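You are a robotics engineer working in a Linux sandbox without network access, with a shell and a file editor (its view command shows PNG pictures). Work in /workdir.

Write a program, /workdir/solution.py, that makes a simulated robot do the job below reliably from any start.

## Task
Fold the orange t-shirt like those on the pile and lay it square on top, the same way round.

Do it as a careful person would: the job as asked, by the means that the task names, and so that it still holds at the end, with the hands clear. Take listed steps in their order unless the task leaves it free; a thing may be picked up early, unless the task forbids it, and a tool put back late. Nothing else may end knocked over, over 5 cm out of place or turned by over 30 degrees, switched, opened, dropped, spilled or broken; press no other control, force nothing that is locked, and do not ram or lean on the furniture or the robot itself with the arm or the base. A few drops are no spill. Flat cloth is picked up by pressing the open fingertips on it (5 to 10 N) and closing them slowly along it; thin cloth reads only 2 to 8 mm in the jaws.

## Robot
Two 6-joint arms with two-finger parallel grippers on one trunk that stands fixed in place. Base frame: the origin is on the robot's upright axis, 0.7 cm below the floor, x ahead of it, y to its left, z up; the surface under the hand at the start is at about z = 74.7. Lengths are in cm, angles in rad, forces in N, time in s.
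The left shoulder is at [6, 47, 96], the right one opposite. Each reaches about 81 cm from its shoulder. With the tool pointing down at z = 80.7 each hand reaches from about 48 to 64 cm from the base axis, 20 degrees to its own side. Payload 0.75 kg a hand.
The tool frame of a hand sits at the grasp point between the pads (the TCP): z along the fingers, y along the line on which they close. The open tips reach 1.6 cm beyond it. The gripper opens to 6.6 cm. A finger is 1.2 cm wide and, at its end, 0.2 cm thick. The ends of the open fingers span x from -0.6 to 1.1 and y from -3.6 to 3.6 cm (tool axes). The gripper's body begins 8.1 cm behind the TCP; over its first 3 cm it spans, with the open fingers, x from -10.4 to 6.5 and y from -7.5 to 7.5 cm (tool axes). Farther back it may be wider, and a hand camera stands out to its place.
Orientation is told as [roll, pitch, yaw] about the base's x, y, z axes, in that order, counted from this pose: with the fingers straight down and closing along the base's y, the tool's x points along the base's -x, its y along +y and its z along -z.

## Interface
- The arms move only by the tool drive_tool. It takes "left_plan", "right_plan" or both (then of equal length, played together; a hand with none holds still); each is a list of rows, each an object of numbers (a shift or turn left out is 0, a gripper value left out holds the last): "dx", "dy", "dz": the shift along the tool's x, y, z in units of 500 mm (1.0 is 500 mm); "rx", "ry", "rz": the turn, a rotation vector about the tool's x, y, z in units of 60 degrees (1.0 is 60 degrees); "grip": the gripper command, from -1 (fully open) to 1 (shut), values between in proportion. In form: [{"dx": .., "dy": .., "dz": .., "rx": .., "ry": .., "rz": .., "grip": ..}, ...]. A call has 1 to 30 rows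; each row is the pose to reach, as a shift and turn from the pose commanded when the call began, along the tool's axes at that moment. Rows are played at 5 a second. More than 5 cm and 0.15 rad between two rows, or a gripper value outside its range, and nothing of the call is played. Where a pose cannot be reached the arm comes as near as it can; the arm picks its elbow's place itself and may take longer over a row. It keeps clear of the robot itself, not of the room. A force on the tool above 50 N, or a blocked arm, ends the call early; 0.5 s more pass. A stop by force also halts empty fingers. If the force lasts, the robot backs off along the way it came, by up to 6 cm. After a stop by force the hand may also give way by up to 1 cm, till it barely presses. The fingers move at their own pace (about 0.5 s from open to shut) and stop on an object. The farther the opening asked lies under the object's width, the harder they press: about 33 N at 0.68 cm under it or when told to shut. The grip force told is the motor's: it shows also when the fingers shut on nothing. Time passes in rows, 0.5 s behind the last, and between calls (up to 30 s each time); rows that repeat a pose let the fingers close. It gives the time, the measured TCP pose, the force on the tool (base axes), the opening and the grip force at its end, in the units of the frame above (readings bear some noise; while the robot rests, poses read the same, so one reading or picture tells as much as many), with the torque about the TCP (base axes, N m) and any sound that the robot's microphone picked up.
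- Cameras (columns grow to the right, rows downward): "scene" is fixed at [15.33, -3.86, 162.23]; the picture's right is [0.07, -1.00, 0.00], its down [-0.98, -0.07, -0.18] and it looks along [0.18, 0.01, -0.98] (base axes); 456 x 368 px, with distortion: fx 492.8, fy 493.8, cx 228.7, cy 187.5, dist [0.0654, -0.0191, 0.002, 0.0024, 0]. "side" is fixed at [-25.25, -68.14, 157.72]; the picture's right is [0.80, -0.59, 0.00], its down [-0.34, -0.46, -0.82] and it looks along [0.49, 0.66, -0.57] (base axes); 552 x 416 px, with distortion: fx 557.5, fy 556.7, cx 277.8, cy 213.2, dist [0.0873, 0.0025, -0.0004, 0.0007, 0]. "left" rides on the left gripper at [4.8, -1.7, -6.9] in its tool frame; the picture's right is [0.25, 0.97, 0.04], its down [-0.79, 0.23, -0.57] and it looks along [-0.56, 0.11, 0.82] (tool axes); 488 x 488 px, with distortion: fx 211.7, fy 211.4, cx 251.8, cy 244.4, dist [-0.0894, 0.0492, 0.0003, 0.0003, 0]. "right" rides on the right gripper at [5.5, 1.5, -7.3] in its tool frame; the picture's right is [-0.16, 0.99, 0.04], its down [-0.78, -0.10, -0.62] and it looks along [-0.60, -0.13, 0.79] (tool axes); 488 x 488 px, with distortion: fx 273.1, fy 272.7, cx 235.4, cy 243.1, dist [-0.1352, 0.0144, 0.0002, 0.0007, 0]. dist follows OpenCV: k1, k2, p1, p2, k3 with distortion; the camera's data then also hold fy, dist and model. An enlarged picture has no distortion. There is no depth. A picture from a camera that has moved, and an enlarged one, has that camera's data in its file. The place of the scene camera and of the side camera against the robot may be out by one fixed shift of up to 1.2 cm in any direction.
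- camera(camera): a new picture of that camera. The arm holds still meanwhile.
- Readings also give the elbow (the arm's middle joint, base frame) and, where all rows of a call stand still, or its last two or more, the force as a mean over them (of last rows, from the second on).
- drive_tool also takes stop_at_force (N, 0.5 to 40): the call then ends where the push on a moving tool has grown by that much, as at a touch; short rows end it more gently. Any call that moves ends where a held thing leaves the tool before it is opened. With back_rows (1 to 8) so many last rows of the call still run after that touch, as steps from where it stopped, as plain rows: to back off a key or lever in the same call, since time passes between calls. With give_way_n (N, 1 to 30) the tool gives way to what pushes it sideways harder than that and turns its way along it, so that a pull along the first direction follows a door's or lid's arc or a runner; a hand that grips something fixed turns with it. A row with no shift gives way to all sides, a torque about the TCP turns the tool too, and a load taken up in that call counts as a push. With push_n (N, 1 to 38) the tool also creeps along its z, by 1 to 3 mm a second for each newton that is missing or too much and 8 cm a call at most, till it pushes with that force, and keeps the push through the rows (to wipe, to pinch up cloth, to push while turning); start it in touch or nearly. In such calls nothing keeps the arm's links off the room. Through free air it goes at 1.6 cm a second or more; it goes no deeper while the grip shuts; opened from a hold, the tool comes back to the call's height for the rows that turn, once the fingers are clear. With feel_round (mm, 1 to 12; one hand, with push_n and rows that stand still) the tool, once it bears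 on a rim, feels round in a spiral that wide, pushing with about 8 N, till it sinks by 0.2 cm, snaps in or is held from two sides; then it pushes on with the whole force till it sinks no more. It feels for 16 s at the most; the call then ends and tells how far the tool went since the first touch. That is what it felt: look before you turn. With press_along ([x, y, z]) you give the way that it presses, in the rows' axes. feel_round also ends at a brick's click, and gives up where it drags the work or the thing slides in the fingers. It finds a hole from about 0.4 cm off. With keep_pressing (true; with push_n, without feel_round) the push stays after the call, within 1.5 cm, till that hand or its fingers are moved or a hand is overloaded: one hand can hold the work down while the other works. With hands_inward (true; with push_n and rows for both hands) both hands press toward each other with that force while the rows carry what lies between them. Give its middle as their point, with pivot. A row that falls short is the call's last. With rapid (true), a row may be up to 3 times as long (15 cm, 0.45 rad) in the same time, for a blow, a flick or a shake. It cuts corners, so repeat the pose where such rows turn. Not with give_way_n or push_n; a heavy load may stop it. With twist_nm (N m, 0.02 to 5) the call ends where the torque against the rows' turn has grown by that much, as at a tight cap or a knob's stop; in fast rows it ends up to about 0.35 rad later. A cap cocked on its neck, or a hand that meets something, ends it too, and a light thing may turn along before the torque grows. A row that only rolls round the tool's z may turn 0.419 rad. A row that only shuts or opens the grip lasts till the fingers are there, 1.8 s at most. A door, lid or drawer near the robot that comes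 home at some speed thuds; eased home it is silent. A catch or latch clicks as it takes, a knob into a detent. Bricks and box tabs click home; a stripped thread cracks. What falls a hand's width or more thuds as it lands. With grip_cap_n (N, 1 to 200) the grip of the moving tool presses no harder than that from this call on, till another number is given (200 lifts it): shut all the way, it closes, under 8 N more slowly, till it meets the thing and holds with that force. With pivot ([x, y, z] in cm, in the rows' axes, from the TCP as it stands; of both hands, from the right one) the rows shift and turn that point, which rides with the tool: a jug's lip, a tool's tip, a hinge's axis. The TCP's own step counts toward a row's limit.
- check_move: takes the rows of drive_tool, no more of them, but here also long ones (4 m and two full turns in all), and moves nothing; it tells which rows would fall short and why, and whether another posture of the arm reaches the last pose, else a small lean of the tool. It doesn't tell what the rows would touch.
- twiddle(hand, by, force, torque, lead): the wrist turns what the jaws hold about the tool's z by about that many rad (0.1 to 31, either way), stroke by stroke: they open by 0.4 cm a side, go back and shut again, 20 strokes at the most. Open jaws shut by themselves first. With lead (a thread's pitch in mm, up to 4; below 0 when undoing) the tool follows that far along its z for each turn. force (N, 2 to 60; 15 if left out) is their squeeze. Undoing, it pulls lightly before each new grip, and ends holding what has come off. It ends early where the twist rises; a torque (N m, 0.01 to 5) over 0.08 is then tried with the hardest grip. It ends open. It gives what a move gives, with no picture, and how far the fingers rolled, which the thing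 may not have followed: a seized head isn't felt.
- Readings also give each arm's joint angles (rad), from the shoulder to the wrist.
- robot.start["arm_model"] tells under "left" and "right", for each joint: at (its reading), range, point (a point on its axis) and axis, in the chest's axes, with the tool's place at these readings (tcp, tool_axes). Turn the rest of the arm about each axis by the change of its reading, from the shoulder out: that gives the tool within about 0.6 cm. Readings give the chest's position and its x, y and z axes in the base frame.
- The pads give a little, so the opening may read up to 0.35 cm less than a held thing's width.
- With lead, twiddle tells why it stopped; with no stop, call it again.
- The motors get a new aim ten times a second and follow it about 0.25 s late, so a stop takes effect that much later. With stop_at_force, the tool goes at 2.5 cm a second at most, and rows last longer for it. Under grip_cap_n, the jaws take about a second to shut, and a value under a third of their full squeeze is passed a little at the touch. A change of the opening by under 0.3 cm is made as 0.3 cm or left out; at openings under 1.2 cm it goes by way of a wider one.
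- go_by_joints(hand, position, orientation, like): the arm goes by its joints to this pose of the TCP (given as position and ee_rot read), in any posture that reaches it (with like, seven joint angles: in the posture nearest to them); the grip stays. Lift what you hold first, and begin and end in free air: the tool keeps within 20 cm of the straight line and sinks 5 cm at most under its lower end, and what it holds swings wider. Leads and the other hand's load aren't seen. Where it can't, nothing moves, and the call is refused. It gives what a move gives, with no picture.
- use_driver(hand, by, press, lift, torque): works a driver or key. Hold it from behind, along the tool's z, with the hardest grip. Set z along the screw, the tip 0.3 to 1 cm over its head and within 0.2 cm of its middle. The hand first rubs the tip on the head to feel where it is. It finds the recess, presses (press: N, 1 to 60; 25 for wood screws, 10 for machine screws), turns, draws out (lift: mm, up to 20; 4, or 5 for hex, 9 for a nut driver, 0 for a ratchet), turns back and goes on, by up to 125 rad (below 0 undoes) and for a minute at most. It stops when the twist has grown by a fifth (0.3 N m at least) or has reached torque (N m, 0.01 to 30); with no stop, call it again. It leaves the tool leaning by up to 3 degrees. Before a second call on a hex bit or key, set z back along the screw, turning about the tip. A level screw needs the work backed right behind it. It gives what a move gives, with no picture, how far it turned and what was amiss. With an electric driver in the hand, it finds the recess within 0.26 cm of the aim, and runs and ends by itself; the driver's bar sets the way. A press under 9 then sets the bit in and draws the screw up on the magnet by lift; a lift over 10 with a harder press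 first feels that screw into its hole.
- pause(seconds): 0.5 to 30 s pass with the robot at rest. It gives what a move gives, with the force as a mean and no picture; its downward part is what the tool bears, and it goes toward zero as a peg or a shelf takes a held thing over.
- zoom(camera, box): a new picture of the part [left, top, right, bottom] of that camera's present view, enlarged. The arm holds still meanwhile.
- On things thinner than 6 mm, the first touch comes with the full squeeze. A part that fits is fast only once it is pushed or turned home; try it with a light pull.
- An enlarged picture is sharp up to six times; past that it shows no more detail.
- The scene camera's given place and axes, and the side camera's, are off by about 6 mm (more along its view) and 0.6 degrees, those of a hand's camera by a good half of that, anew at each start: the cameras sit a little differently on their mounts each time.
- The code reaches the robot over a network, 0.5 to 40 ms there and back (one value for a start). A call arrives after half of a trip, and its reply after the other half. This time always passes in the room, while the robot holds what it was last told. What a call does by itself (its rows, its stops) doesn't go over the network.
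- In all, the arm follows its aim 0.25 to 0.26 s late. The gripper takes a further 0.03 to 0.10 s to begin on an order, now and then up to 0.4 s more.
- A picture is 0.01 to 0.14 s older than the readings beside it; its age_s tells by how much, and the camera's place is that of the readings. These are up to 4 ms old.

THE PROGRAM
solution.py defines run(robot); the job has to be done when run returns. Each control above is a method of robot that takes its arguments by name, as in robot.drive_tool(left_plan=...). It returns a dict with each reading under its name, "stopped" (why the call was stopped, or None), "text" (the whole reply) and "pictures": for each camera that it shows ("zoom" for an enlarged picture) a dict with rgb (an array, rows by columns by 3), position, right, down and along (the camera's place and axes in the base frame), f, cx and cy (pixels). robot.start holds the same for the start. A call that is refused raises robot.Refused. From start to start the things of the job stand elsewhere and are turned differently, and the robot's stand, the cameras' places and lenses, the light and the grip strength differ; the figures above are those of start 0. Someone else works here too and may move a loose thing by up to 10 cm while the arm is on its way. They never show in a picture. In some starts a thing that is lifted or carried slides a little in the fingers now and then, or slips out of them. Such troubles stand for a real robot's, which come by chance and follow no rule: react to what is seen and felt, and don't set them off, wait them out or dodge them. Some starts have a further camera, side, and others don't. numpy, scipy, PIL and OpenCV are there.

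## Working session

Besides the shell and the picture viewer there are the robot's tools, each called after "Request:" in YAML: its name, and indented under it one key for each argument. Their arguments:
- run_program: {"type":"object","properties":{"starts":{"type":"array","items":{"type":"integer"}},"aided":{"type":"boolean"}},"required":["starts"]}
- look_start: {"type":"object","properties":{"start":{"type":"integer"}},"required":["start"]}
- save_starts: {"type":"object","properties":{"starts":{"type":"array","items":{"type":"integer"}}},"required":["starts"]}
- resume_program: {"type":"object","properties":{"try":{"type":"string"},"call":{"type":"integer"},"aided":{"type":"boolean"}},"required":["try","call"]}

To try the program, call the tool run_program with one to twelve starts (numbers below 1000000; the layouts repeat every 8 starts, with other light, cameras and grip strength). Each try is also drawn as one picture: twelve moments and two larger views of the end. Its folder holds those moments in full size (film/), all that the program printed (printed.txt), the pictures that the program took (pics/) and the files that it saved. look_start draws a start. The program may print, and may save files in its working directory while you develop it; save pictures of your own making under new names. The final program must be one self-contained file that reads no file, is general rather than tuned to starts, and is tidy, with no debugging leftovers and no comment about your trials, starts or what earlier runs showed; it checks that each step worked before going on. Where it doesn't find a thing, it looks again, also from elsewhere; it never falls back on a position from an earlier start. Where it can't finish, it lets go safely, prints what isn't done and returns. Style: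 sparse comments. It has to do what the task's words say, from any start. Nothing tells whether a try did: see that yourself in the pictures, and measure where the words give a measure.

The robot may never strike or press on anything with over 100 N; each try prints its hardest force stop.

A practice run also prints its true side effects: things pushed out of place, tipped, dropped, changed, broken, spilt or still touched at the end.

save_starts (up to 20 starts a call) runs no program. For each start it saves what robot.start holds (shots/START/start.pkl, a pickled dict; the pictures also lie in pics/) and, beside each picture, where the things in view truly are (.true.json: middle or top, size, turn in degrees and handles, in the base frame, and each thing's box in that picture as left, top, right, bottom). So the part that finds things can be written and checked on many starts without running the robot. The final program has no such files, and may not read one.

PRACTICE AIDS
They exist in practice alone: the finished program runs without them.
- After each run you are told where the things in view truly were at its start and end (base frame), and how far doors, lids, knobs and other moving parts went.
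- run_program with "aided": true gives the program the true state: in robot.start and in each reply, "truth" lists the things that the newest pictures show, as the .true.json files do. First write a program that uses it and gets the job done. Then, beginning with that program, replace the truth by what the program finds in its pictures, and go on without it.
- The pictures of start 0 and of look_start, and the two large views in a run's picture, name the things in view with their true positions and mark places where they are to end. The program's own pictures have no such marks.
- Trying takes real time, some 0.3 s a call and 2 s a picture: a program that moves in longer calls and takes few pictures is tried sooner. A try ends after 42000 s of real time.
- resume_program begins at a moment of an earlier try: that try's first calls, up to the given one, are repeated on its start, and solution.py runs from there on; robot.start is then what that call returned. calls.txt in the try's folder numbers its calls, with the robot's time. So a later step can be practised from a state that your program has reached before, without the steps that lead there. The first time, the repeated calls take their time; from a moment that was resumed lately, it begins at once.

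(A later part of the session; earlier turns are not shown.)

```bash
cd /workdir/dev; cat stack.py main.py
```

```text
GYRATION = 7.7
HOLD = 5
SCOOP_DEPTH, SCOOP_BITE = 3.8, 2.9
ROCK = .44
SCOOP_LEAN = 1.05
PUSH_TILTS = (*np.arange(.4, .9, .02), *np.arange(.38, .08, -.02))


class Stacker(Folder):
    """Bringing the pile to where both hands reach it, laying the folded shirt on it and pushing it back."""

    def packet(self, sight, pose):
        """Pose of the folded shirt's middle, and its length."""
        pose = Pose(*middle(sight.mask), pose.angle)
        places = np.arange(-7, 8)
        for _ in range(2):
            sides, ends = sight.sides_at(pose, places), sight.ends_at(pose, places, 0)
            skew = (np.polyfit(places, sides.mean(1), 1)[0] - np.polyfit(places, ends[:, 1], 1)[0]) / 2
            pose = pose.shifted(0, sides.mean(), skew)
        length, widths = np.percentile(ends[:, 0], 80) - ends[:, 1].mean(), sides[:, 0] - sides[:, 1]
        log('packet', pose.origin, np.degrees(pose.angle), 'size %.1f %.1f' % (length, widths.mean()), 'fill %.2f' % (sight.area / length / widths.mean()), ends.T[:, ::2].round(1).tolist(), sides.T[:, ::2].round(1).tolist(), self.tee and (self.tee['corners'], self.tee['top_z'] - self.z))  #D
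        expect(abs(length - 1 - self.pile.length) < 3 and abs(widths.mean() - self.pile.width) < 3.5
               and .85 < sight.area / length / widths.mean() < 1.06, 'the shirt is not folded to size')
        return pose.shifted(ends[:, 1].mean() + length / 2), length

    def push_course(self, goal):
        """Poses of the pile on an arc towards the goal, and the pose, in the pile's frame, of the fingers that drive it so."""
        pile = self.pile
        shift = distance(goal.origin, pile.centre)
        spin = np.clip(wrap(goal.angle - pile.angle), -.09 * shift, .09 * shift)
        poses, course, curvature = pile.pose.arc(goal.origin, spin)
        way, across = frame(course)
        lines = np.outer(np.array([-2.9, 2.9]) - GYRATION ** 2 * curvature, across)
        depths = (np.array([pile.length, pile.width]) / 2 + np.sign(way) * lines) / np.maximum(abs(way), 1e-6)
        contacts = lines - np.outer(depths.min(1), way)
        return poses, Pose(*contacts.mean(0), heading(contacts[1] - contacts[0]) - np.pi / 2)

    def push_route(self, hand, poses, fingers):
        """Poses of the hand for as much of that course as it can reach."""
        route = []
        flip = abs(wrap(poses[len(poses) // 2].angle + fingers.angle - hand.outward(self.pile.centre))) > 1.9
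        for pose, gap in [(poses[0], 2.8), *((pose, -1.6) for pose in poses)]:
            spot, yaw = at(pose.world(fingers.world([-gap, 0])), self.z + 1.4), pose.angle + fingers.angle
            rot = hand.first_to_reach([spot], (upright(yaw, tilt) @ turn(flip * np.pi * UP) for tilt in PUSH_TILTS))
            if rot is None:
                break
            route.append((spot - TIP * rot[:, 2], rot))
        return route

    def push_pile(self, goal, whole=False):
        """Push low against the pile's side with the open fingers, as far as one hand can; False if none can."""
        poses, fingers = self.push_course(goal)
        hand, route = max(((h, self.push_route(h, poses, fingers)) for h in self.hands), key=lambda choice: len(choice[1]))
        log('push', self.pile.centre, round(np.degrees(self.pile.angle)), 'to', goal.origin, round(np.degrees(goal.angle)), 'fingers', fingers.origin, round(np.degrees(fingers.angle)), len(poses), hand.name, len(route) - 1)  #D
        if len(route) <= (len(poses) if whole else min(len(poses), 3)):
            return False
        (start, rot), *route = route
        self.rig.move({hand: [(at(start, self.z + 26), upright(hand.outward(start)), OPEN), (start + 13 * UP, rot), (start + 3 * UP, rot)]}, rest=1)
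        self.rig.steer({hand: (start, rot)})
        self.rig.move({hand: [(pos + hand.lag * UP, rot) for pos, rot in route]})
        self.rig.steer({hand: route[-1]})
        back = hand.pos - hand.lag * [1, 1, 0] - at(3.5 * frame(poses[len(route) - 1].angle + fingers.angle)[0], -1)
        self.rig.move({hand: [(back, None), (back + 15 * UP, None)]})
        self.pile = self.pile.moved(poses[len(route) - 1])
        return True

    def slide_pile(self, goal):
        pile = self.pile
        beyond = Pose(*goal.origin + 2.5 * unit(goal.origin - pile.centre), goal.angle + .1 * wrap(goal.angle - pile.angle))
        self.slide(self.right, [pile.pose, beyond], pile.height + 2 * self.covered, 4)
        self.pile = pile.moved(goal)

    def make_room(self, sight):
        """Slide the pile aside if it stands where the shirt is to be spread."""
        for _ in range(3):
            if self.pile_edge < -28.5:
                break
            self.slide_pile(Pose(max(self.pile.centre[0], self.near_edge(-30, -50) + 13), -43, 0))
            sight = self.look('room', PILE_STATIONS)
        return sight

    def pile_at(self, pose, within, angle):
        return distance(pose.origin, self.pile.centre) < within and abs(wrap(pose.angle - self.pile.angle)) < angle

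    def return_pile(self):
        """Bring the pile back to where it stood; where no hand reaches all the way, the left passes it to the right."""
        for _ in range(6):
            if self.pile_at(self.home, 2.2, .3):
                break
            x, y = self.pile.centre
            pushed = self.covered and distance(self.home.origin, self.pile.centre) > 1.5 and (
                self.push_pile(self.home, whole=y > -18) or (y > -20 and self.push_pile(Pose(min(x, 40), -22.5, 0))))
            if not pushed:
                self.slide_pile(self.home)
            self.look('pushed', PILE_STATIONS)
        log('home', self.home.origin, np.degrees(self.home.angle))  #D
        return self.pile_at(self.home, 4.5, .45)

    def tow(self, pose, goal, spin):
        """Draw the folded shirt along an arc by its leading edge, so that it turns without wrinkling."""
        poses, course, curvature = pose.arc(goal, spin)
        aside = np.clip(-GYRATION ** 2 * curvature, -6.3, 6.3)
        spot = np.array([np.sqrt(7 ** 2 - aside ** 2), aside]) @ frame(course)
        poses.append(poses[-1].shifted(*pose.local(poses[1].origin), poses[1].angle - pose.angle))
        log('tow', pose.origin, round(np.degrees(pose.angle)), 'to', goal, round(np.degrees(pose.angle + spin)), 'spot', spot, len(poses))  #D
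        self.slide(self.left, [p.shifted(*spot) for p in poses], 2.2, 3)
        return poses[-2]

    def bring_together(self, pose):
        """Slide the folded shirt, its open end towards the robot, and the pile side by side."""
        place = Pose(max(self.near_edge(12, 34) + 13, 40), 22, np.pi)
        stand = Pose(max(self.near_edge(-5, -32) + 12.5, 40), -16, 0)
        for _ in range(7):
            sight = self.look('packet', PILE_STATIONS if self.pile.centre[1] < -20 else ())
            pose, length = self.packet(sight, pose)
            spin = wrap(place.angle - pose.angle + 1) - 1
            shirt_there, pile_there = distance(pose.origin, place.origin) < 3.2 and abs(spin) < .25, self.pile_at(stand, 2.5, .2)
            if shirt_there and pile_there:
                return sight, pose, length
            if spin < -2.1:
                pose = self.tow(pose, place.world([-12, 0]), spin + np.pi / 2)
            elif not shirt_there:
                pose = self.tow(pose, place.origin, spin)
            if not pile_there:
                self.slide_pile(stand)
        raise Setback('the shirt and the pile could not be brought together')

    def holding(self, pose, ahead, span, height, flip=0, gap=0, lean=1):
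        """Poses of both hands, pointing at each other across a line ahead of the pose and rolled about it by flip.

        The span and the height are those of their lower fingertips."""
        poses = {}
        for hand in self.hands:
            rot = turn(-hand.side * lean * at(pose.axes[0], 0)) @ upright(pose.angle + hand.side * flip)
            tip = TIP * rot[:, 2] - (gap / 2 + .3) * np.sign(rot[2, 1]) * rot[:, 1]
            poses[hand] = at(pose.world([ahead, hand.side * span / 2]), self.z + height) - tip, rot
        return poses

    def scoop(self, grip, width):
        """Work a finger under either side of the folded shirt and shut the jaws.

        If a hand has not got all layers, they draw back and False is given."""
        start, under, span = width + 5, width - 2 * SCOOP_DEPTH, width - 2 * SCOOP_BITE
        above = self.holding(grip, 0, start + 3, 13, 0, JAWS, SCOOP_LEAN)
        expect(self.rig.move({h: [(pos, rot, OPEN), (pos - 9.5 * UP, rot)] for h, (pos, rot) in above.items()}, rest=1),
               'an arm could not get to the cloth')
        self.rig.steer(self.holding(grip, 0, start, .8, 0, JAWS, SCOOP_LEAN))
        give = {h: h.lag for h in self.hands}

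        def stage(span, height=0, gap=JAWS, lean=SCOOP_LEAN, rock=0):
            return {h: (pos + give[h], rot @ turn(h.side * rock * UP), opening(gap))
                    for h, (pos, rot) in self.holding(grip, 0, span, height, 0, gap, lean).items()}

        def follow(*stages, **options):
            self.rig.move({h: [stage[h] for stage in stages] for h in self.hands}, step=.8, **options)
            log('tips', [(grip.local(h.lower_tip[:2]).round(1).tolist(), round(float(h.lower_tip[2] - self.z), 2), round(h.roll, 2)) for h in self.hands])  #D
        follow(stage(start, -.8))
        for hand in self.hands:
            give[hand][2] += hand.lower_tip[2] - self.z - .2

        # Rocking lets the cloth climb the fingers instead of being pushed along; a finger that digs into the table is raised.
        rocks = ROCK * np.array([1, -1, 1, -1, 0])
        spans = np.linspace(start, under, 6)
        for last, apart in zip(spans, spans[1:]):
            follow(*(stage(s, rock=rock) for s, rock in zip(np.linspace(last, apart, len(rocks)), rocks)), rapid=True)
            for _ in range(4):
                stuck = [h for h in self.hands if abs(grip.local(h.lower_tip[:2])[1]) > apart / 2 + .9]
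                if not stuck:
                    break
                for hand in stuck:
                    give[hand][2] += .15
                follow(stage(apart))
            if apart < width: self.peek('slid', True)  #D
        follow(stage(span, .2, 3, .95), *[stage(span, 1.2, 0, .85)] * 2)
        self.peek('shut', True)  #D
        if all(h.gap > .45 for h in self.hands):
            return True
        log('MISSED')  #D
        follow(stage(span, .2, 3, .95), stage(span + 2, .2), stage(start + 2, .2))
        return False

    def pick_up(self, pose):
        """Lift the folded shirt by its shoulders; gives its length, how much of it hangs down, and the hands' span."""
        for _ in range(3):
            sight, pose, length = self.bring_together(pose)
            self.bare = self.pile.pose, relief(sight.views, self.z, self.pile.pose)
            held = np.median(sight.ends_at(pose, range(-7, 8), 0)[:, 0]) - HOLD
            sides = sight.sides_at(pose, held + np.arange(-1, 2)).mean(0)
            grip, drop, span = pose.shifted(held, sides.mean(), np.pi), length / 2 + held, np.ptp(sides) - 2 * SCOOP_BITE - .2
            log('held', held, sides)  #D
            if self.scoop(grip, np.ptp(sides)):
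                self.carry(self.holding(grip, 0, span, 6, .5), step=1.5)
                self.carry(self.holding(grip, 7, span, 15, 1.3), self.holding(grip, 8, span, drop + 12, 1.6), step=2)
                log('span', span, distance(*(h.fingertips for h in self.hands)))  #D
                return length, drop, span
        raise Setback('the hands do not get all layers of the folded shirt')

    def drape(self, end, span, drop):
        """Hang the shirt before the pile's edge and draw it over, till the hands stand at the end pose."""
        top, front = self.pile.height, -self.pile.length / 2 - 2 - self.pile.pose.local(end.origin)[0]
        self.carry(self.holding(end, front, span, top + drop + 5, 1.6), step=2.5)
        self.rig.steer(self.holding(end, front, span, top + drop - 4, 1.6), step=2, rest=1)
        for ahead, height, flip in ((-9, drop - 4, 1.9), (-3, drop - 9, 2.3), (0, 1.8, 2.6)):
            self.check_hold(self.hands)
            self.rig.steer(self.holding(end, ahead, span, top + height, flip), 1 + (ahead == 0), step=1.5)
        self.check_hold(self.hands)

    def lay_on_pile(self, pose):
        """The shirt hangs from its shoulders; drawn over the pile, it comes to lie face up."""
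        length, drop, span = self.pick_up(pose)
        self.covered, pile = True, self.pile
        end = pile.pose.shifted(drop - length / 2 - 2.3)
        for _ in range(3):
            self.drape(end, span, drop)
            self.peek('lain', True)  #D
            ahead, aside = self.misplacement()
            if abs(ahead) < 1.6 and abs(aside) < 1.3:
                break
            self.carry(*(self.holding(end, back, span, pile.height + height, flip)
                         for back, height, flip in ((-4, drop - 6, 2.1), (-10, drop + 4, 1.6))), step=2)
            end = end.shifted(-ahead, -.15 * aside, np.clip(.07 * aside, -.25, .25))
            drop -= ahead

        # One hand keeps its hold while the other draws its finger out from under the shirt.
        for hand in self.hands:
            (opened, rot), (out, _) = (self.holding(end, ahead, width, pile.height + 1.3, 2.8, 3)[hand] for ahead, width in ((0, span), (3, span + 13)))
            away = [self.holding(end, -5, span + 16, pile.height + height, flip)[hand] for height, flip in ((10, 2.6), (18, 1))]
            self.rig.move({hand: [(opened + hand.lag, rot, opening(3)), (None, None), (out + hand.lag, rot)]}, step=1)
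            self.peek('left', True)  #D
            self.rig.move({hand: away})

    def top_of_pile(self, views):
        """How far cloth juts out over the pile's left, right, collar end and crease, at a few places each; and where the print lies."""
        pile, level = self.pile, self.z + self.pile.height + .8
        for view in views:
            view.classify(level, self.top)
        sight = Sight(views, level, polygon(pile.corners()))
        sides, ends = sight.sides_at(pile.pose, (-7, -4.5, 1, 6)), sight.ends_at(pile.pose, (-6, -2, 2, 6), 0)
        prints = [pile.pose.local(spot) for view in views for spot, _ in limes(view, level, 1.5)]
        over = np.concatenate([abs(sides.T) - pile.width / 2, abs(ends.T) - pile.length / 2])
        log('overhang', over.round(1).tolist(), 'lime', np.round(prints, 1).tolist())  #D
        return over, np.median(prints, 0) if prints else None

    def misplacement(self):
        """How far ahead and how far to the left the shirt's chest lies while the hands still hold it, if that can be seen."""
        over, lime = self.top_of_pile(self.glance('lain').views)
        if lime is None or over[:2, :2].min() < -1:
            return 0, 0
        return lime[0] + PRINT_OFFSET + .4, (lime[1] + np.mean(over[0, :2] - over[1, :2])) / 2

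    def load_on_pile(self, views):
        """How thick cloth lies on the pile, and how far inside the pile's edges each point of the patch is."""
        pose, heights = self.bare
        return relief(views, self.z, pose) - heights, np.min([self.pile.length, self.pile.width] - 2 * abs(PATCH), axis=-1) / 2

    def check_top(self):
        views = self.look('top').views
        (over, lime), (thickness, inside) = self.top_of_pile(views), self.load_on_pile(views)
        thin, thick = np.percentile(thickness[inside > 2.8], [3, 99])
        log('CHECK', over.max(), lime, thin, thick)  #D
        expect(over.max() < 3.2, 'the shirt sticks out from the pile')
        expect(lime is not None and distance(lime, [-PRINT_OFFSET, 0]) < 3, 'the print does not lie as on the pile')
        expect(.5 < thin and thick < 6.8, 'the shirt does not lie evenly')

    def clear_pile(self):
        """Lift a badly laid shirt off the pile again, by its thickest place."""
        hand = self.right
        for _ in range(4):
            thickness, inside = self.load_on_pile(self.look('clear').views)
            log('load', np.percentile(thickness[inside > 2], [50, 90, 97]))  #D
            if np.percentile(thickness[inside > 2], 90) < .8:
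                break
            best = np.unravel_index(np.argmax(ndimage.gaussian_filter(thickness * (inside > 2), 16)), inside.shape)
            spot = at(self.bare[0].world(PATCH[best]), self.z + self.pile.height + min(.6 * thickness[best], 2.5))
            pos, rot = hand.touching(spot, upright(hand.outward(spot)))
            self.stroke(hand, [(pos, rot, opening(gap)) for gap in (*np.linspace(4, 0, 7), 0)], 3)
            if THIN < hand.gap < 1.2:
                self.rig.move({hand: [(pos + 14 * UP, rot)]}, step=2)
                self.peek('lifted')  #D
            self.release()
        self.covered = False
class Job(Stacker):
    def __init__(self, robot):
        super().__init__(robot)
        self.lead = None
        self.hem_lays, self.fresh = 0, True

    def insist(self, step, *arguments):
        """Repeat a step whose pinch came up empty."""
        for _ in range(2):
            try:
                return step(*arguments)
            except Missed:
                log('MISSED')  #D
                self.release()
        return step(*arguments)

    def lies_ready(self, sight, body):
        hem = body.pose.world(HEM_MIDDLE)
        collar_free = body.slopes.mean() - 2 * max(0, body.lacking.max() - 1) > 3.2 - self.hem_lays
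        return (body.fit > .88 and body.spans.min() > 18.5 and collar_free and not sight.face_up
                and abs(body.pose.angle) < .15 and abs(hem[1]) < 3.5 and abs(body.pose.world([-17, 0])[1]) < 4
                and -3 < hem[0] - self.hem_line < 2.5)

    def unfold(self, sight, body):
        """Take the hem corners if they lie free, else the cuffs, else any tip."""
        sides = find_sides(sight) if sight.area > 650 else []
        ring = outline(sight.mask)
        hems = [body.hems] if body and body.fit > .85 and self.hem_lays < 3 else []
        cuffs = [body.cuffs] if body and body.fit > .72 and body.spans.min() > 21 else []
        cuffs += [(s.cuff, ring[np.argmax(distance(ring, s.hem))]) for s in sides if distance(ring, s.hem).max() > 46]
        log('SIDES', [(s.sign, round(np.degrees(s.pose.angle)), s.cuff.round().tolist(), s.hem.round().tolist(), False) for s in sides], 'up', sight.face_up)  #D

        def take(pairs):
            return any(distance(*tips) > 20 and self.take_tips(sight, sorted(tips, key=lambda tip: -tip[1])) for tips in pairs)
        lays, self.hem_lays = self.hem_lays, 0
        if take(hems):
            log('DO open_out')  #D
            wrong_face = sight.face_up and abs(body.pose.angle) < 1.2 and sight.area > 1350
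            self.open_out(wrong_face)
            self.hem_lays = 1 if wrong_face else lays + 1
        elif take(cuffs):
            log('DO lay_taut')  #D
            self.lay_taut()
        else:
            log('DO loosen')  #D
            self.loosen(sight, sides)
        self.misses, self.fresh = [], True

    def advance(self, sight):
        """Take the shirt one step on; True once it lies on the pile."""
        body = find_body(sight) if sight.area > 750 else None
        if body: log('BODY', body.pose.world(HEM_MIDDLE), round(np.degrees(wrap(body.pose.angle))), 'fit %.2f surplus %d' % (body.fit, body.surplus), body.spans, body.lacking, body.slopes, sight.face_up)  #D
        if not (body and self.fresh and self.lies_ready(sight, body)):
            self.unfold(sight, body)
            return False
        log('DO fold')  #D
        self.fresh = False
        for hand, height in zip(self.hands, (2, 2.5)):
            self.fold_sleeve(hand, sight, body.pose, height)
        self.insist(self.fold_corners, body.pose)
        self.lay_on_pile(self.insist(self.fold_hem, body.pose))
        self.check_top()
        return True

    def work(self, sight):
        for _ in range(30):
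            try:
                if self.advance(self.make_room(sight)):
                    return expect(self.return_pile(), 'the pile is not back in its place', Failed)
            except (Setback, self.robot.Refused) as trouble:
                log('SETBACK', trouble)  #D
                self.release()
                self.lead = None
                if self.covered:
                    self.clear_pile()
            sight = self.look('open')
            if time.time() - T0 > LIMIT: raise Failed('out of time')  #D
        raise Failed('the shirt is not folded')


def run(robot):
    job = Job(robot)
    try:
        job.work(job.survey())
        log('DONE'); job.park(job.hands); job.snap('end', 'scene', at(job.pile.centre, job.z + 7), 34)  #D
    except (Failed, Setback, robot.Refused) as trouble:
        job.release()
        print('Not done:', trouble)
        log('FAILED', trouble)  #D
    except Exception: import traceback; log(traceback.format_exc()); print(traceback.format_exc()[-150:])  #D
    pickle.dump(TRACK, open('track.pkl', 'wb')); log('real', time.time() - T0)  #D
LIMIT = 4800  #D
```

```bash
cd /workdir/dev; cat job.py fold.py
```

```text
STATIONS = ((34, 21, 119, -.035), (37.5, 20, 120, .15), (41, 19, 120, .34))
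PILE_STATIONS = ((44, 44, 120, .3), (36, 46, 119, 0))
SEARCH_STATIONS = ((54, 36, 118, .45), (48, 13, 116, .4))
FOLDED = Block((0, 0), 0, 21.5, 19.5, 5.6)
THIN = .1
BITE = 3.9
import os, re; VAR = int(np.random.default_rng().integers(1000)); log('VAR', VAR, os.getcwd())  #D


class Failed(Exception):
    """The job cannot be finished."""


class Setback(Exception):
    """A step did not work; the shirt has to be looked at anew."""


class Missed(Setback):
    """A pinch caught nothing; the shirt still lies as it did."""


def expect(condition, trouble, kind=Setback):
    if not condition:
        raise kind(trouble)


class Bench:
    """Looking at the table, and the ways in which the hands handle cloth on it."""

    def __init__(self, robot):
        self.robot, self.rig = robot, Rig(robot)
        self.hands = self.left, self.right = self.rig.hands
        self.pile, self.covered, self.misses = None, False, []
        self.count = 0; self.truth = {}  #D

    def tiles(self, camera):
        rows, columns = self.robot.start['pictures'][camera]['rgb'].shape[:2]
        w, h = columns // 2 + 6, rows // 2 + 6
        boxes = [[u, v, u + w, v + h] for v in ((0, rows - h) if camera == 'scene' else (0,)) for u in (0, columns - w)]
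        replies = [self.robot.zoom(camera=camera, box=box) for box in boxes]
        self.truth.update({(t['name'], round(t['top_z']) if 'folded' in t['name'] else 0): t for r in replies for t in r.get('truth') or []})  #D
        return [reply['pictures']['zoom'] for reply in replies]

    def park(self, hands):
        routes = {}
        for hand in hands:
            raised, home = at(hand.pos, max(hand.pos[2], 100)), np.array([30, 45 * hand.side, 112])
            routes[hand] = [(raised, hand.unrolled), ((raised + home) / 2, upright(hand.outward(raised))), (home, DOWN, OPEN)]
        if not self.rig.move(routes):
            for hand in hands:
                hand.pos, hand.rot = routes[hand][-1][:2]
        for hand in hands:
            self.rig.settle(hand)

    def shoot(self, further):
        self.truth = {}  #D
        self.park(self.hands)
        views = [View(self.tiles('scene'))]
        for station in STATIONS + further:
            x, y, z, tilt = station
            hands = [self.right] if station in PILE_STATIONS else self.hands
            self.rig.move({h: [((x, y * h.side, z), upright(0, tilt))] for h in hands}, rest=1)
            views += [View(self.tiles(h.name), (h.seen_pos, h.seen_rot)) for h in hands]
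        return views

    def survey(self):
        """Line the cameras up, find the table by sight and touch, and find the pile."""
        self.known = views = self.shoot(PILE_STATIONS)
        z, links = register(views, [], 74.7, 2)
        self.table = find_table(views, np.concatenate([pairs[:, 0] for _, _, pairs in links]))
        self.top = polygon(self.table)
        for view in views:
            view.classify(z, self.top)
        self.z = self.touch(views, z)
        log('table z %.2f stereo %.2f' % (self.z, z), self.table.round(0).tolist())  #D
        self.rig.floor = self.z - .6
        links = register(views, [], self.z, .1, rough=False)[1]
        log('links', [sum(len(p) for a, b, p in links if v in (a, b)) for v in views])  #D
        sight = self.interpret(views, 'survey')
        self.home = self.pile.pose
        return sight

    def touch(self, views, z):
        room = ndimage.distance_transform_edt(self.top & ~np.any([v.cloth for v in views], 0)) / SCALE
        hand = self.left
        spot = GRID.reshape(-1, 2)[np.argmax(np.minimum(room, 10) - .3 * abs(distance(GRID, hand.shoulder[:2]) - 46) - 9 * (GRID[..., 0] < 32))]
        self.rig.move({hand: [(at(spot, z + 20), DOWN), (at(spot, z + TIP + 4), DOWN)]})
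        for _ in range(4):
            self.rig.move({hand: [(at(spot, z + TIP - 5), DOWN)]}, step=.5, stop_at_force=6)
            height = hand.seen_pos[2]
            self.rig.move({hand: [(hand.pos - .4 * UP, DOWN)]})
            if hand.seen_pos[2] > height - .25:
                self.rig.move({hand: [(at(spot, z + 20), DOWN)]})
                return height - TIP
        raise Failed('the table was not felt')

    def look(self, tag, further=()):
        views = self.shoot(further)
        for view, known in zip(views, self.known):
            view.error = known.error
        register(views[len(self.known):], self.known, self.z, .01)
        return self.interpret(views, tag)

    def glance(self, tag):
        """A look with the fixed camera alone, while the hands stay where they are."""
        view = View(self.tiles('scene'))
        view.error = self.known[0].error
        view.classify(self.z, self.top)
        sight = Sight([view], self.z, self.top, self.pile)
        self.dump(sight, tag)  #D
        return sight

    def interpret(self, views, tag):
        for view in views:
            view.classify(self.z, self.top)
        pile = follow_block(views, self.z, self.pile) if self.covered else find_block(views, self.z, FOLDED, self.pile and self.pile.centre)
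        if pile and (not self.pile or self.pile.guessed or distance(pile.centre, self.pile.centre) > 1.5 or len(views) >= len(self.known)):
            self.pile = pile
            log('pile', pile.centre, round(np.degrees(pile.angle)), np.array([pile.length, pile.width, pile.height]))  #D
        sight = Sight(views, self.z, self.top, self.pile)
        missing = 'pile' if not self.pile or self.pile.guessed else 'shirt' if sight.area < 100 and not self.covered else None
        if self.pile: self.dump(sight, tag)  #D
        if missing and len(views) <= len(self.known):
            return self.look(tag, PILE_STATIONS + SEARCH_STATIONS)
        expect(not missing, f'the {missing} was not found', Failed)
        return sight

    def dump(self, sight, tag):  #D
        self.count += 1; V = sight.views  #D
        self.tee = self.truth.get(('orange t-shirt', 0)); t = self.tee or {}  #D
        log('LOOK', self.count, tag, 'area %.0f' % sight.area, t.get('own_corners'), t.get('neck'), t.get('lies_open'), 'real %.0f' % (time.time() - T0))  #D
        slabs = sorted((t for t in self.truth.values() if 'folded' in t['name']), key=lambda t: -t['top_z']); log(' slabs', [t['centre'][:2] for t in slabs])  #D
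        if self.covered and slabs and t: P = Pose(*slabs[0]['centre'][:2], self.pile.angle); log(' true', P.local(np.array(t['corners'])[:, :2]).round(1).tolist(), 'pile', P.local(np.array(slabs[0]['corners'])[:, :2]).round(1).tolist(), 'neck', P.local(t['neck'][:2]), 'thick %.1f' % (t['top_z'] - slabs[0]['top_z']))  #D
        pack = [([{k: (cv2.imencode('.jpg', v, [cv2.IMWRITE_JPEG_QUALITY, 96])[1] if k == 'rgb' else v) for k, v in tile.items()} for tile in v.tiles], v.tool, v.error) for v in V]  #D
        pickle.dump(dict(views=pack, z=self.z, table=self.table, pile=self.pile.__dict__, truth=list(self.truth.values()), mask=np.packbits(sight.mask)), open('look%02d_%s.pkl' % (self.count, tag), 'wb'))  #D
        W = [v.seen * (1 / (1 + (distance(GRID, v.origin[:2]) / (v.origin[2] - self.z) * 3) ** 2)) ** 4 * (v.rgb.max(2) > 40) for v in V]  #D
        im = (sum(v.rgb * w[..., None] for v, w in zip(V, W)) / np.maximum(sum(W), 1e-12)[..., None]).clip(0, 255).astype('u1')  #D
        cv2.imwrite('look%02d_%s.jpg' % (self.count, tag), im[..., ::-1])  #D

    def snap(self, tag, camera, point, size):  #D
        r_ = self.robot.camera(camera=camera); c = r_['pictures'][camera]; d = np.asarray(point) - c['position']; w = d @ c['along']  #D
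        u, v, r = c['cx'] + c['f'] * (d @ c['right']) / w, c['cy'] + c['f'] * (d @ c['down']) / w, min(c['f'] * size / 2 / abs(w), 180)  #D
        u, v = np.clip(u, r, c['rgb'].shape[1] - r), np.clip(v, r, c['rgb'].shape[0] - r)  #D
        im = self.robot.zoom(camera=camera, box=[int(u - r), int(v - r), int(u + r), int(v + r)])['pictures']['zoom']['rgb']  #D
        t = next((t for t in r_.get('truth') or [] if 'own_corners' in t), None); t and log(' snap', tag, t['own_corners'], t['neck'], [h.gap for h in self.hands])  #D
        self.count += 1; cv2.imwrite('snap%02d_%s.jpg' % (self.count, tag), (im if camera in ('scene', 'side') else im[::-1, ::-1])[..., ::-1])  #D

    def watch(self, hand, eye, target):  #D
        d = np.subtract(target, eye); far = distance(hand.pos, eye) > 1  #D
        if far: self.rig.move({hand: [(at(eye, 104), upright(heading(d), .3), OPEN), (eye, upright(heading(d), np.pi / 2 + np.arcsin(unit(d)[2]) - .1))]})  #D

    def peek(self, tag, always=False):  #D
        if always:  #D
            c = (self.left.fingertips + self.right.fingertips) / 2  #D
            self.snap(tag, 'scene', at(c, (c[2] + self.z) / 2), 40)  #D
            for h in self.hands: self.snap(tag, h.name, h.fingertips, 16)  #D
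        elif tag in ('hung', 'lifted', 'above', 'half', 'lain'):  #D
            c = (self.left.fingertips + self.right.fingertips) / 2  #D
            self.snap(tag, 'side' if 'side' in self.robot.start['pictures'] else 'scene', at(c, (c[2] + self.z) / 2), 60 if tag in ('hung', 'taut') else 44)  #D

    def near_edge(self, *ys):
        return np.interp(ys, self.table[[0, 3], 1], self.table[[0, 3], 0]).max()

    @property
    def hem_line(self):
        return max(self.near_edge(-14, 14) + 1.5, 26.5)

    @property
    def pile_edge(self):
        return self.pile.corners()[:, 1].max()

    def carry(self, *stages, **options):
        """Move hands that hold cloth through stages, each of which has a pose for every hand."""
        expect(self.rig.move({h: [stage[h] for stage in stages] for h in stages[0]}, **options), 'an arm could not follow')
        self.check_hold(stages[0])

    def check_hold(self, hands, kind=Setback):
        expect(all(THIN < h.gap < 2.5 for h in hands), 'a hand has no hold of the cloth', kind)

    def pinch_rot(self, hand, spot, way):
        """If reach allows, the sweeping finger touches first and the arm has room to press."""
        for lean, depth in ((.08, 2), (0, 0)):
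            rot = hand.pinching([at(xy, self.z - depth) for xy in (spot, spot - 2.6 * way)], way, lean)
            if rot is not None:
                return rot

    def pinch(self, grips, gap=4.6, rots=None, tries=2):
        """grips: for each hand the spot where its fingers are to meet, and the way in which one of them sweeps there."""
        rots, sweeps, above = dict(rots or {}), {}, {}
        for hand, (spot, way) in grips.items():
            rot = rots.setdefault(hand, self.pinch_rot(hand, spot, way))
            log('pinch', hand.name, spot, round(np.degrees(heading(way))), None if rot is None else np.degrees(Rot.from_matrix(rot @ DOWN.T).as_euler('xyz')).round())  #D
            expect(rot is not None, 'the cloth is out of reach')
            sweeps[hand] = gap / 2 * at(rot[:2, 1] * (1 if rot[:2, 1] @ way > 0 else -1), -abs(rot[2, 1]))
            above[hand] = at(spot, self.z) - sweeps[hand] - (TIP + .9) * rot[:, 2]

        # Coming from behind takes up the joints' friction before the sweep begins.
        behind = {h: above[h] - 2 * unit(at(sweeps[h], 0)) for h in grips}
        routes = {h: [(behind[h] + 14 * UP, rots[h], opening(gap)), (behind[h] + 3.3 * UP, rots[h])] for h in grips}
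        self.misses += [spot for spot, _ in grips.values()]
        expect(self.rig.move(routes, rest=1), 'an arm could not get to the cloth')
        self.rig.steer({h: (above[h], rots[h]) for h in grips})
        self.press([{h: (h.pos + t * sweeps[h], h.rot, opening((1 - t) * gap)) for h in grips} for t in (0, 0, *np.linspace(0, 1, 7), 1)], 6)
        empty = {h: (spot + 1.6 * way, way) for h, (spot, way) in grips.items() if h.gap <= THIN}
        self.misses[-len(grips):] = [grips[h][0] for h in empty]
        if empty and tries > 1:
            self.let_go(empty)
            self.pinch(empty, gap, rots, tries - 1)
        self.check_hold(grips, Missed)

    def press(self, rows, force):
        before = {h: h.seen_pos - h.pos for h in rows[0]}
        if self.rig.play(rows, push_n=force):
            for hand in before:
                hand.pos = hand.pos + hand.rot[:, 2] * (.2 - (hand.lag + before[hand]) @ hand.rot[:, 2])
                hand.adrift = True

    def stroke(self, hand, rows, force):
        """Set the fingertips down and keep them pressed through these rows."""
        pos, rot, grip = rows[0]
        expect(self.rig.move({hand: [(pos + 12 * UP, rot, grip), (pos + 3.5 * UP, rot)]}, rest=1), 'an arm could not get to the cloth')
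        self.rig.steer({hand: (pos + .5 * UP, rot)})
        offset = hand.pos - pos - min(.3 * force, 1.2) * UP
        path = [{hand: (hand.pos, hand.rot, hand.grip)}]
        for pos, rot, grip in rows[:1] * 2 + rows:
            path += between(path[-1], {hand: (pos + offset, hand.reaching(pos + offset, rot, .3), grip)}, 4.9, .148)
        self.press(path[:30], force)

    def lift_off(self, hands):
        self.rig.move({h: [(h.pos - at(h.lag, -3), None), (h.pos - at(h.lag, -12), None)] for h in hands}, step=2)

    def slide(self, hand, poses, height, force):
        """Slide folded cloth with the open fingertips, pressed on it and led through these poses."""
        farthest = max(poses, key=lambda p: distance(p.origin, hand.shoulder[:2]))
        yaw = hand.outward(farthest.origin) - farthest.angle
        stages = [{hand: (at(p.origin, self.z + height + TIP), upright(yaw + p.angle), OPEN)} for p in poses]
        rows = stages[:1] + [row for a, b in zip(stages, stages[1:]) for row in between(a, b, 2, .12)]
        self.stroke(hand, [row[hand] for row in rows], force)
        self.lift_off([hand])

    def let_go(self, hands, gap=4.5):
        self.rig.move({h: [(None, None, opening(gap)), (None, None), (h.pos + 10 * UP, None)] for h in hands})

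    def release(self):
        """Open both hands, after setting down what they still carry, away from the pile."""
        holder = next((h for h in self.hands if h.grip > .9 and h.gap > THIN and h.seen_pos[2] > self.z + (5 if self.covered else 16)), None)
        others = [h for h in self.hands if h is not holder]
        self.let_go(others, JAWS)
        self.park(others)
        if holder:
            spot = (42, 26) if holder is self.left else (38, 11)
            rot = upright(holder.outward(spot))
            self.rig.move({holder: [(at(holder.pos, self.z + 45), holder.unrolled), (at(spot, self.z + 45), rot), (at(spot, self.z + 9), rot)]})
            self.let_go([holder], JAWS)
            self.park([holder])
TAPER = 1.2
SLACK = 10.2


class Folder(Spreader):
    """Folding the open shirt: both sides in, then the hem up to the collar."""

    def fold_over(self, hands, creases, targets, heights, way, rots):
        """Carry the pinched edges over their creases to the targets, and wipe them flat there."""
        for share, rounds in ((1, 2), (.35, 1), (0, 1)):
            spots, levels = targets + share * (creases - targets), heights + share * (.85 * distance(creases, targets) + .3)
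            self.rig.steer({h: h.touching(at(xy, self.z + level), rot) for h, xy, level, rot in zip(hands, spots, levels, rots)}, rounds, step=2)
            self.check_hold(hands)
            log('over', [(h.fingertips - at(xy, self.z)).round(1).tolist() for h, xy in zip(hands, spots)])  #D
        self.peek('over')  #D
        wipes = [min(5, 1.4 * (73.5 - distance(xy, h.shoulder[:2]))) for h, xy in zip(hands, targets)]
        self.rig.move({h: [(h.pos + at(.3 * way, 0), rot, opening(2.5)), (h.pos + at(wipe * way, .6), rot)]
                       for h, rot, wipe in zip(hands, rots, wipes)}, step=.9)
        self.peek('wiped')  #D
        self.rig.move({h: [(h.pos + 10 * UP, rot)] for h, rot in zip(hands, rots)})

    @property
    def fold_line(self):
        return (self.pile.width + FOLDED.width) / 4 - .6

    def fold_sleeve(self, hand, sight, pose, height):
        """Fold a side in by its sleeve, taken as near to the shoulder as the hand can carry it over."""
        way, line = -hand.side * pose.axes[1], self.fold_line
        places = np.arange(-12.5, -19, -.5)
        edges = abs(sight.sides_at(pose, places)[:, self.hands.index(hand)])
        for place, edge in zip(places, edges):
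            flap = min(edge - 3.2, 20.5) - line
            spot, crease, target = (pose.world([[place - .6 * i, hand.side * (line + (1 - i) * flap)]]) for i in range(3))
            if edge > edges.max() - 3 and distance(target[0], hand.shoulder[:2]) < 71.5:
                break
        log('sleeve', hand.side, pose.local(spot), line, target)  #D
        self.pinch({hand: (spot[0], way)}, gap=5)

        # The more cloth the jaws have gathered, the shorter is the flap.
        target += np.clip(18 * (.28 - hand.gap), -2.5, 2) * way
        self.fold_over([hand], crease, target, height, way, [upright(2 * pose.angle - hand.yaw, .5)])
        self.park([hand])

    def fold_corners(self, pose):
        """With the sleeves folded in, let the hem corners follow."""
        sight, line = self.look('half'), self.fold_line - TAPER
        edges = abs(sight.sides_at(pose, range(-19, -5)))
        log('half', edges.T[:, ::2].round(1).tolist(), line + TAPER)  #D
        expect(abs(np.median(edges, 0) - self.fold_line).max() < 2.2, 'a sleeve is not folded in')
        ring, hem = pose.local(outline(sight.mask)), sight.ends_at(pose, (7, -7), -35)[:, 1]
        for hand, end in zip(self.hands, hem):
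            way = -hand.side * pose.axes[1]
            tip = ring[np.argmax(ring @ [-.8, hand.side])] * [1, hand.side]
            if tip[1] < line + 3:
                continue
            held = tip + [1.9, -2.8]
            spot, target = (pose.world([[a, hand.side * c]]) for a, c in (held, (end + 2.8, 2 * line - held[1])))
            log('corner', hand.side, pose.local(spot), pose.local(target))  #D
            self.pinch({hand: (spot[0], way)})
            self.fold_over([hand], (spot + target) / 2, target, 1.9, way, [turn(.45 * hand.side * at(pose.axes[0], 0)) @ upright(pose.angle)])
            self.park([hand])

    def draw_nearer(self, pose, held, ends, rots, strip):
        """Draw the strip by its raised hem till the hands reach the ends, and into view if need be; gives its new pose."""
        def raised(draw):
            return {h: h.touching(at(spot, self.z + 22), rots[h]) for h, spot in zip(self.hands, pose.world(held + [SLACK - draw, 0]))}

        def in_view(draw):
            return sample(self.known[0].seen * 1., pose.world([[1 - draw, 7], [1 - draw, -7]])).min() > .5
        shoulders = [h.shoulder[:2] for h in self.hands]
        draws = [d for d in np.arange(5, 12.5, .5) if distance(pose.world(ends - [d, 0]), shoulders).max() < 69.3] or [13]
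        self.carry(raised(2), step=2.5)
        self.rig.steer(raised(next((d for d in draws if in_view(d - 1.5)), draws[0])), step=2)
        self.check_hold(self.hands)
        drawn = np.mean([p[0] - pose.local(h.fingertips[:2])[0] for h, p in zip(self.hands, held)]) + SLACK
        n0 = self.tee.get('neck', 0) if self.tee else 0  #D
        sight, short = self.glance('drawn'), 0
        collar = np.median(sight.ends_at(pose, range(-7, 8), -drawn - 6)[:, 0]) + .65
        if in_view(-collar) and abs(collar + drawn) < 4:
            short = collar + drawn
        chest = np.arange(-11, -4)
        moves = sight.sides_at(pose, chest + short - drawn) - strip.sides_at(pose, chest)
        moves = moves[abs(moves[:, 0] - moves[:, 1]) < .7]
        log('drawn', drawn, 'true', self.tee and pose.local(n0[:2]) - pose.local(self.tee['neck'][:2]), 'seen', collar, 'short', short, 'moves', moves.mean(1))  #D
        return pose.shifted(max(short, 1.5 * short) - drawn, np.median(moves) if len(moves) > 2 else 0)

    def fold_hem(self, pose):
        sight = self.look('strip')
        places = np.arange(-43, -5)
        slope, offset = np.polyfit(places[9:] + 20, sight.sides_at(pose, places[9:]).mean(1), 1)
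        pose = pose.shifted(-20, offset, .6 * slope)
        pose = pose.shifted(sight.ends_at(pose, np.arange(-7, 8), 0)[:, 0].reshape(3, 5).max(1)[::2].mean())
        edges = sight.sides_at(pose, places)
        widths = edges[:, 0] - edges[:, 1]
        span = max(widths[1:5].mean() - 4.6, 9.6)
        across = edges[1:5].mean() + span * APART
        hems = sight.ends_at(pose, across, -30)[:, 1]
        log('strip', pose.origin, np.degrees(pose.angle), 'widths', widths[::3], 'middles', edges.mean(1)[::3], 'hems', hems)  #D
        expect(abs(widths[-18:].mean() - self.pile.width) < 2.8 and widths.max() < self.pile.width + 2.5 and widths[2:].min() > 13,
               'the sides are not folded to width')
        held, way = np.column_stack([hems + 4.8, across]), pose.axes[0]
        held[:, 0] += np.maximum(0, self.near_edge(-6, 6) + 6.5 - pose.world(held)[:, 0])

        # The hands stand back to back; they lean, if the robot's front lets them, so that the outer fingers scrape up every layer.
        lean = np.clip((pose.world(held)[:, 0].min() - 29.1) / 10, -.25, .12)
        rots = {h: upright(pose.angle + 1.45 * h.side, -.22) for h in self.hands}
        self.pinch({h: (spot, way) for h, spot in zip(self.hands, pose.world(held))}, 6.2,
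                   {h: turn(-lean * at(pose.axes[1], 0)) @ rot for h, rot in rots.items()})
        self.peek('hem')  #D
        held[:, 1] += APART
        ends = np.column_stack([hems.min() + .6 - held[:, 0], held[:, 1] - across.mean() + edges[-18:].mean()])
        pose = self.draw_nearer(pose, held, ends, rots, sight)
        self.fold_over(self.hands, pose.world((held + ends) / 2), pose.world(ends), (3.4, 3.4), way, rots.values())
        return pose
```

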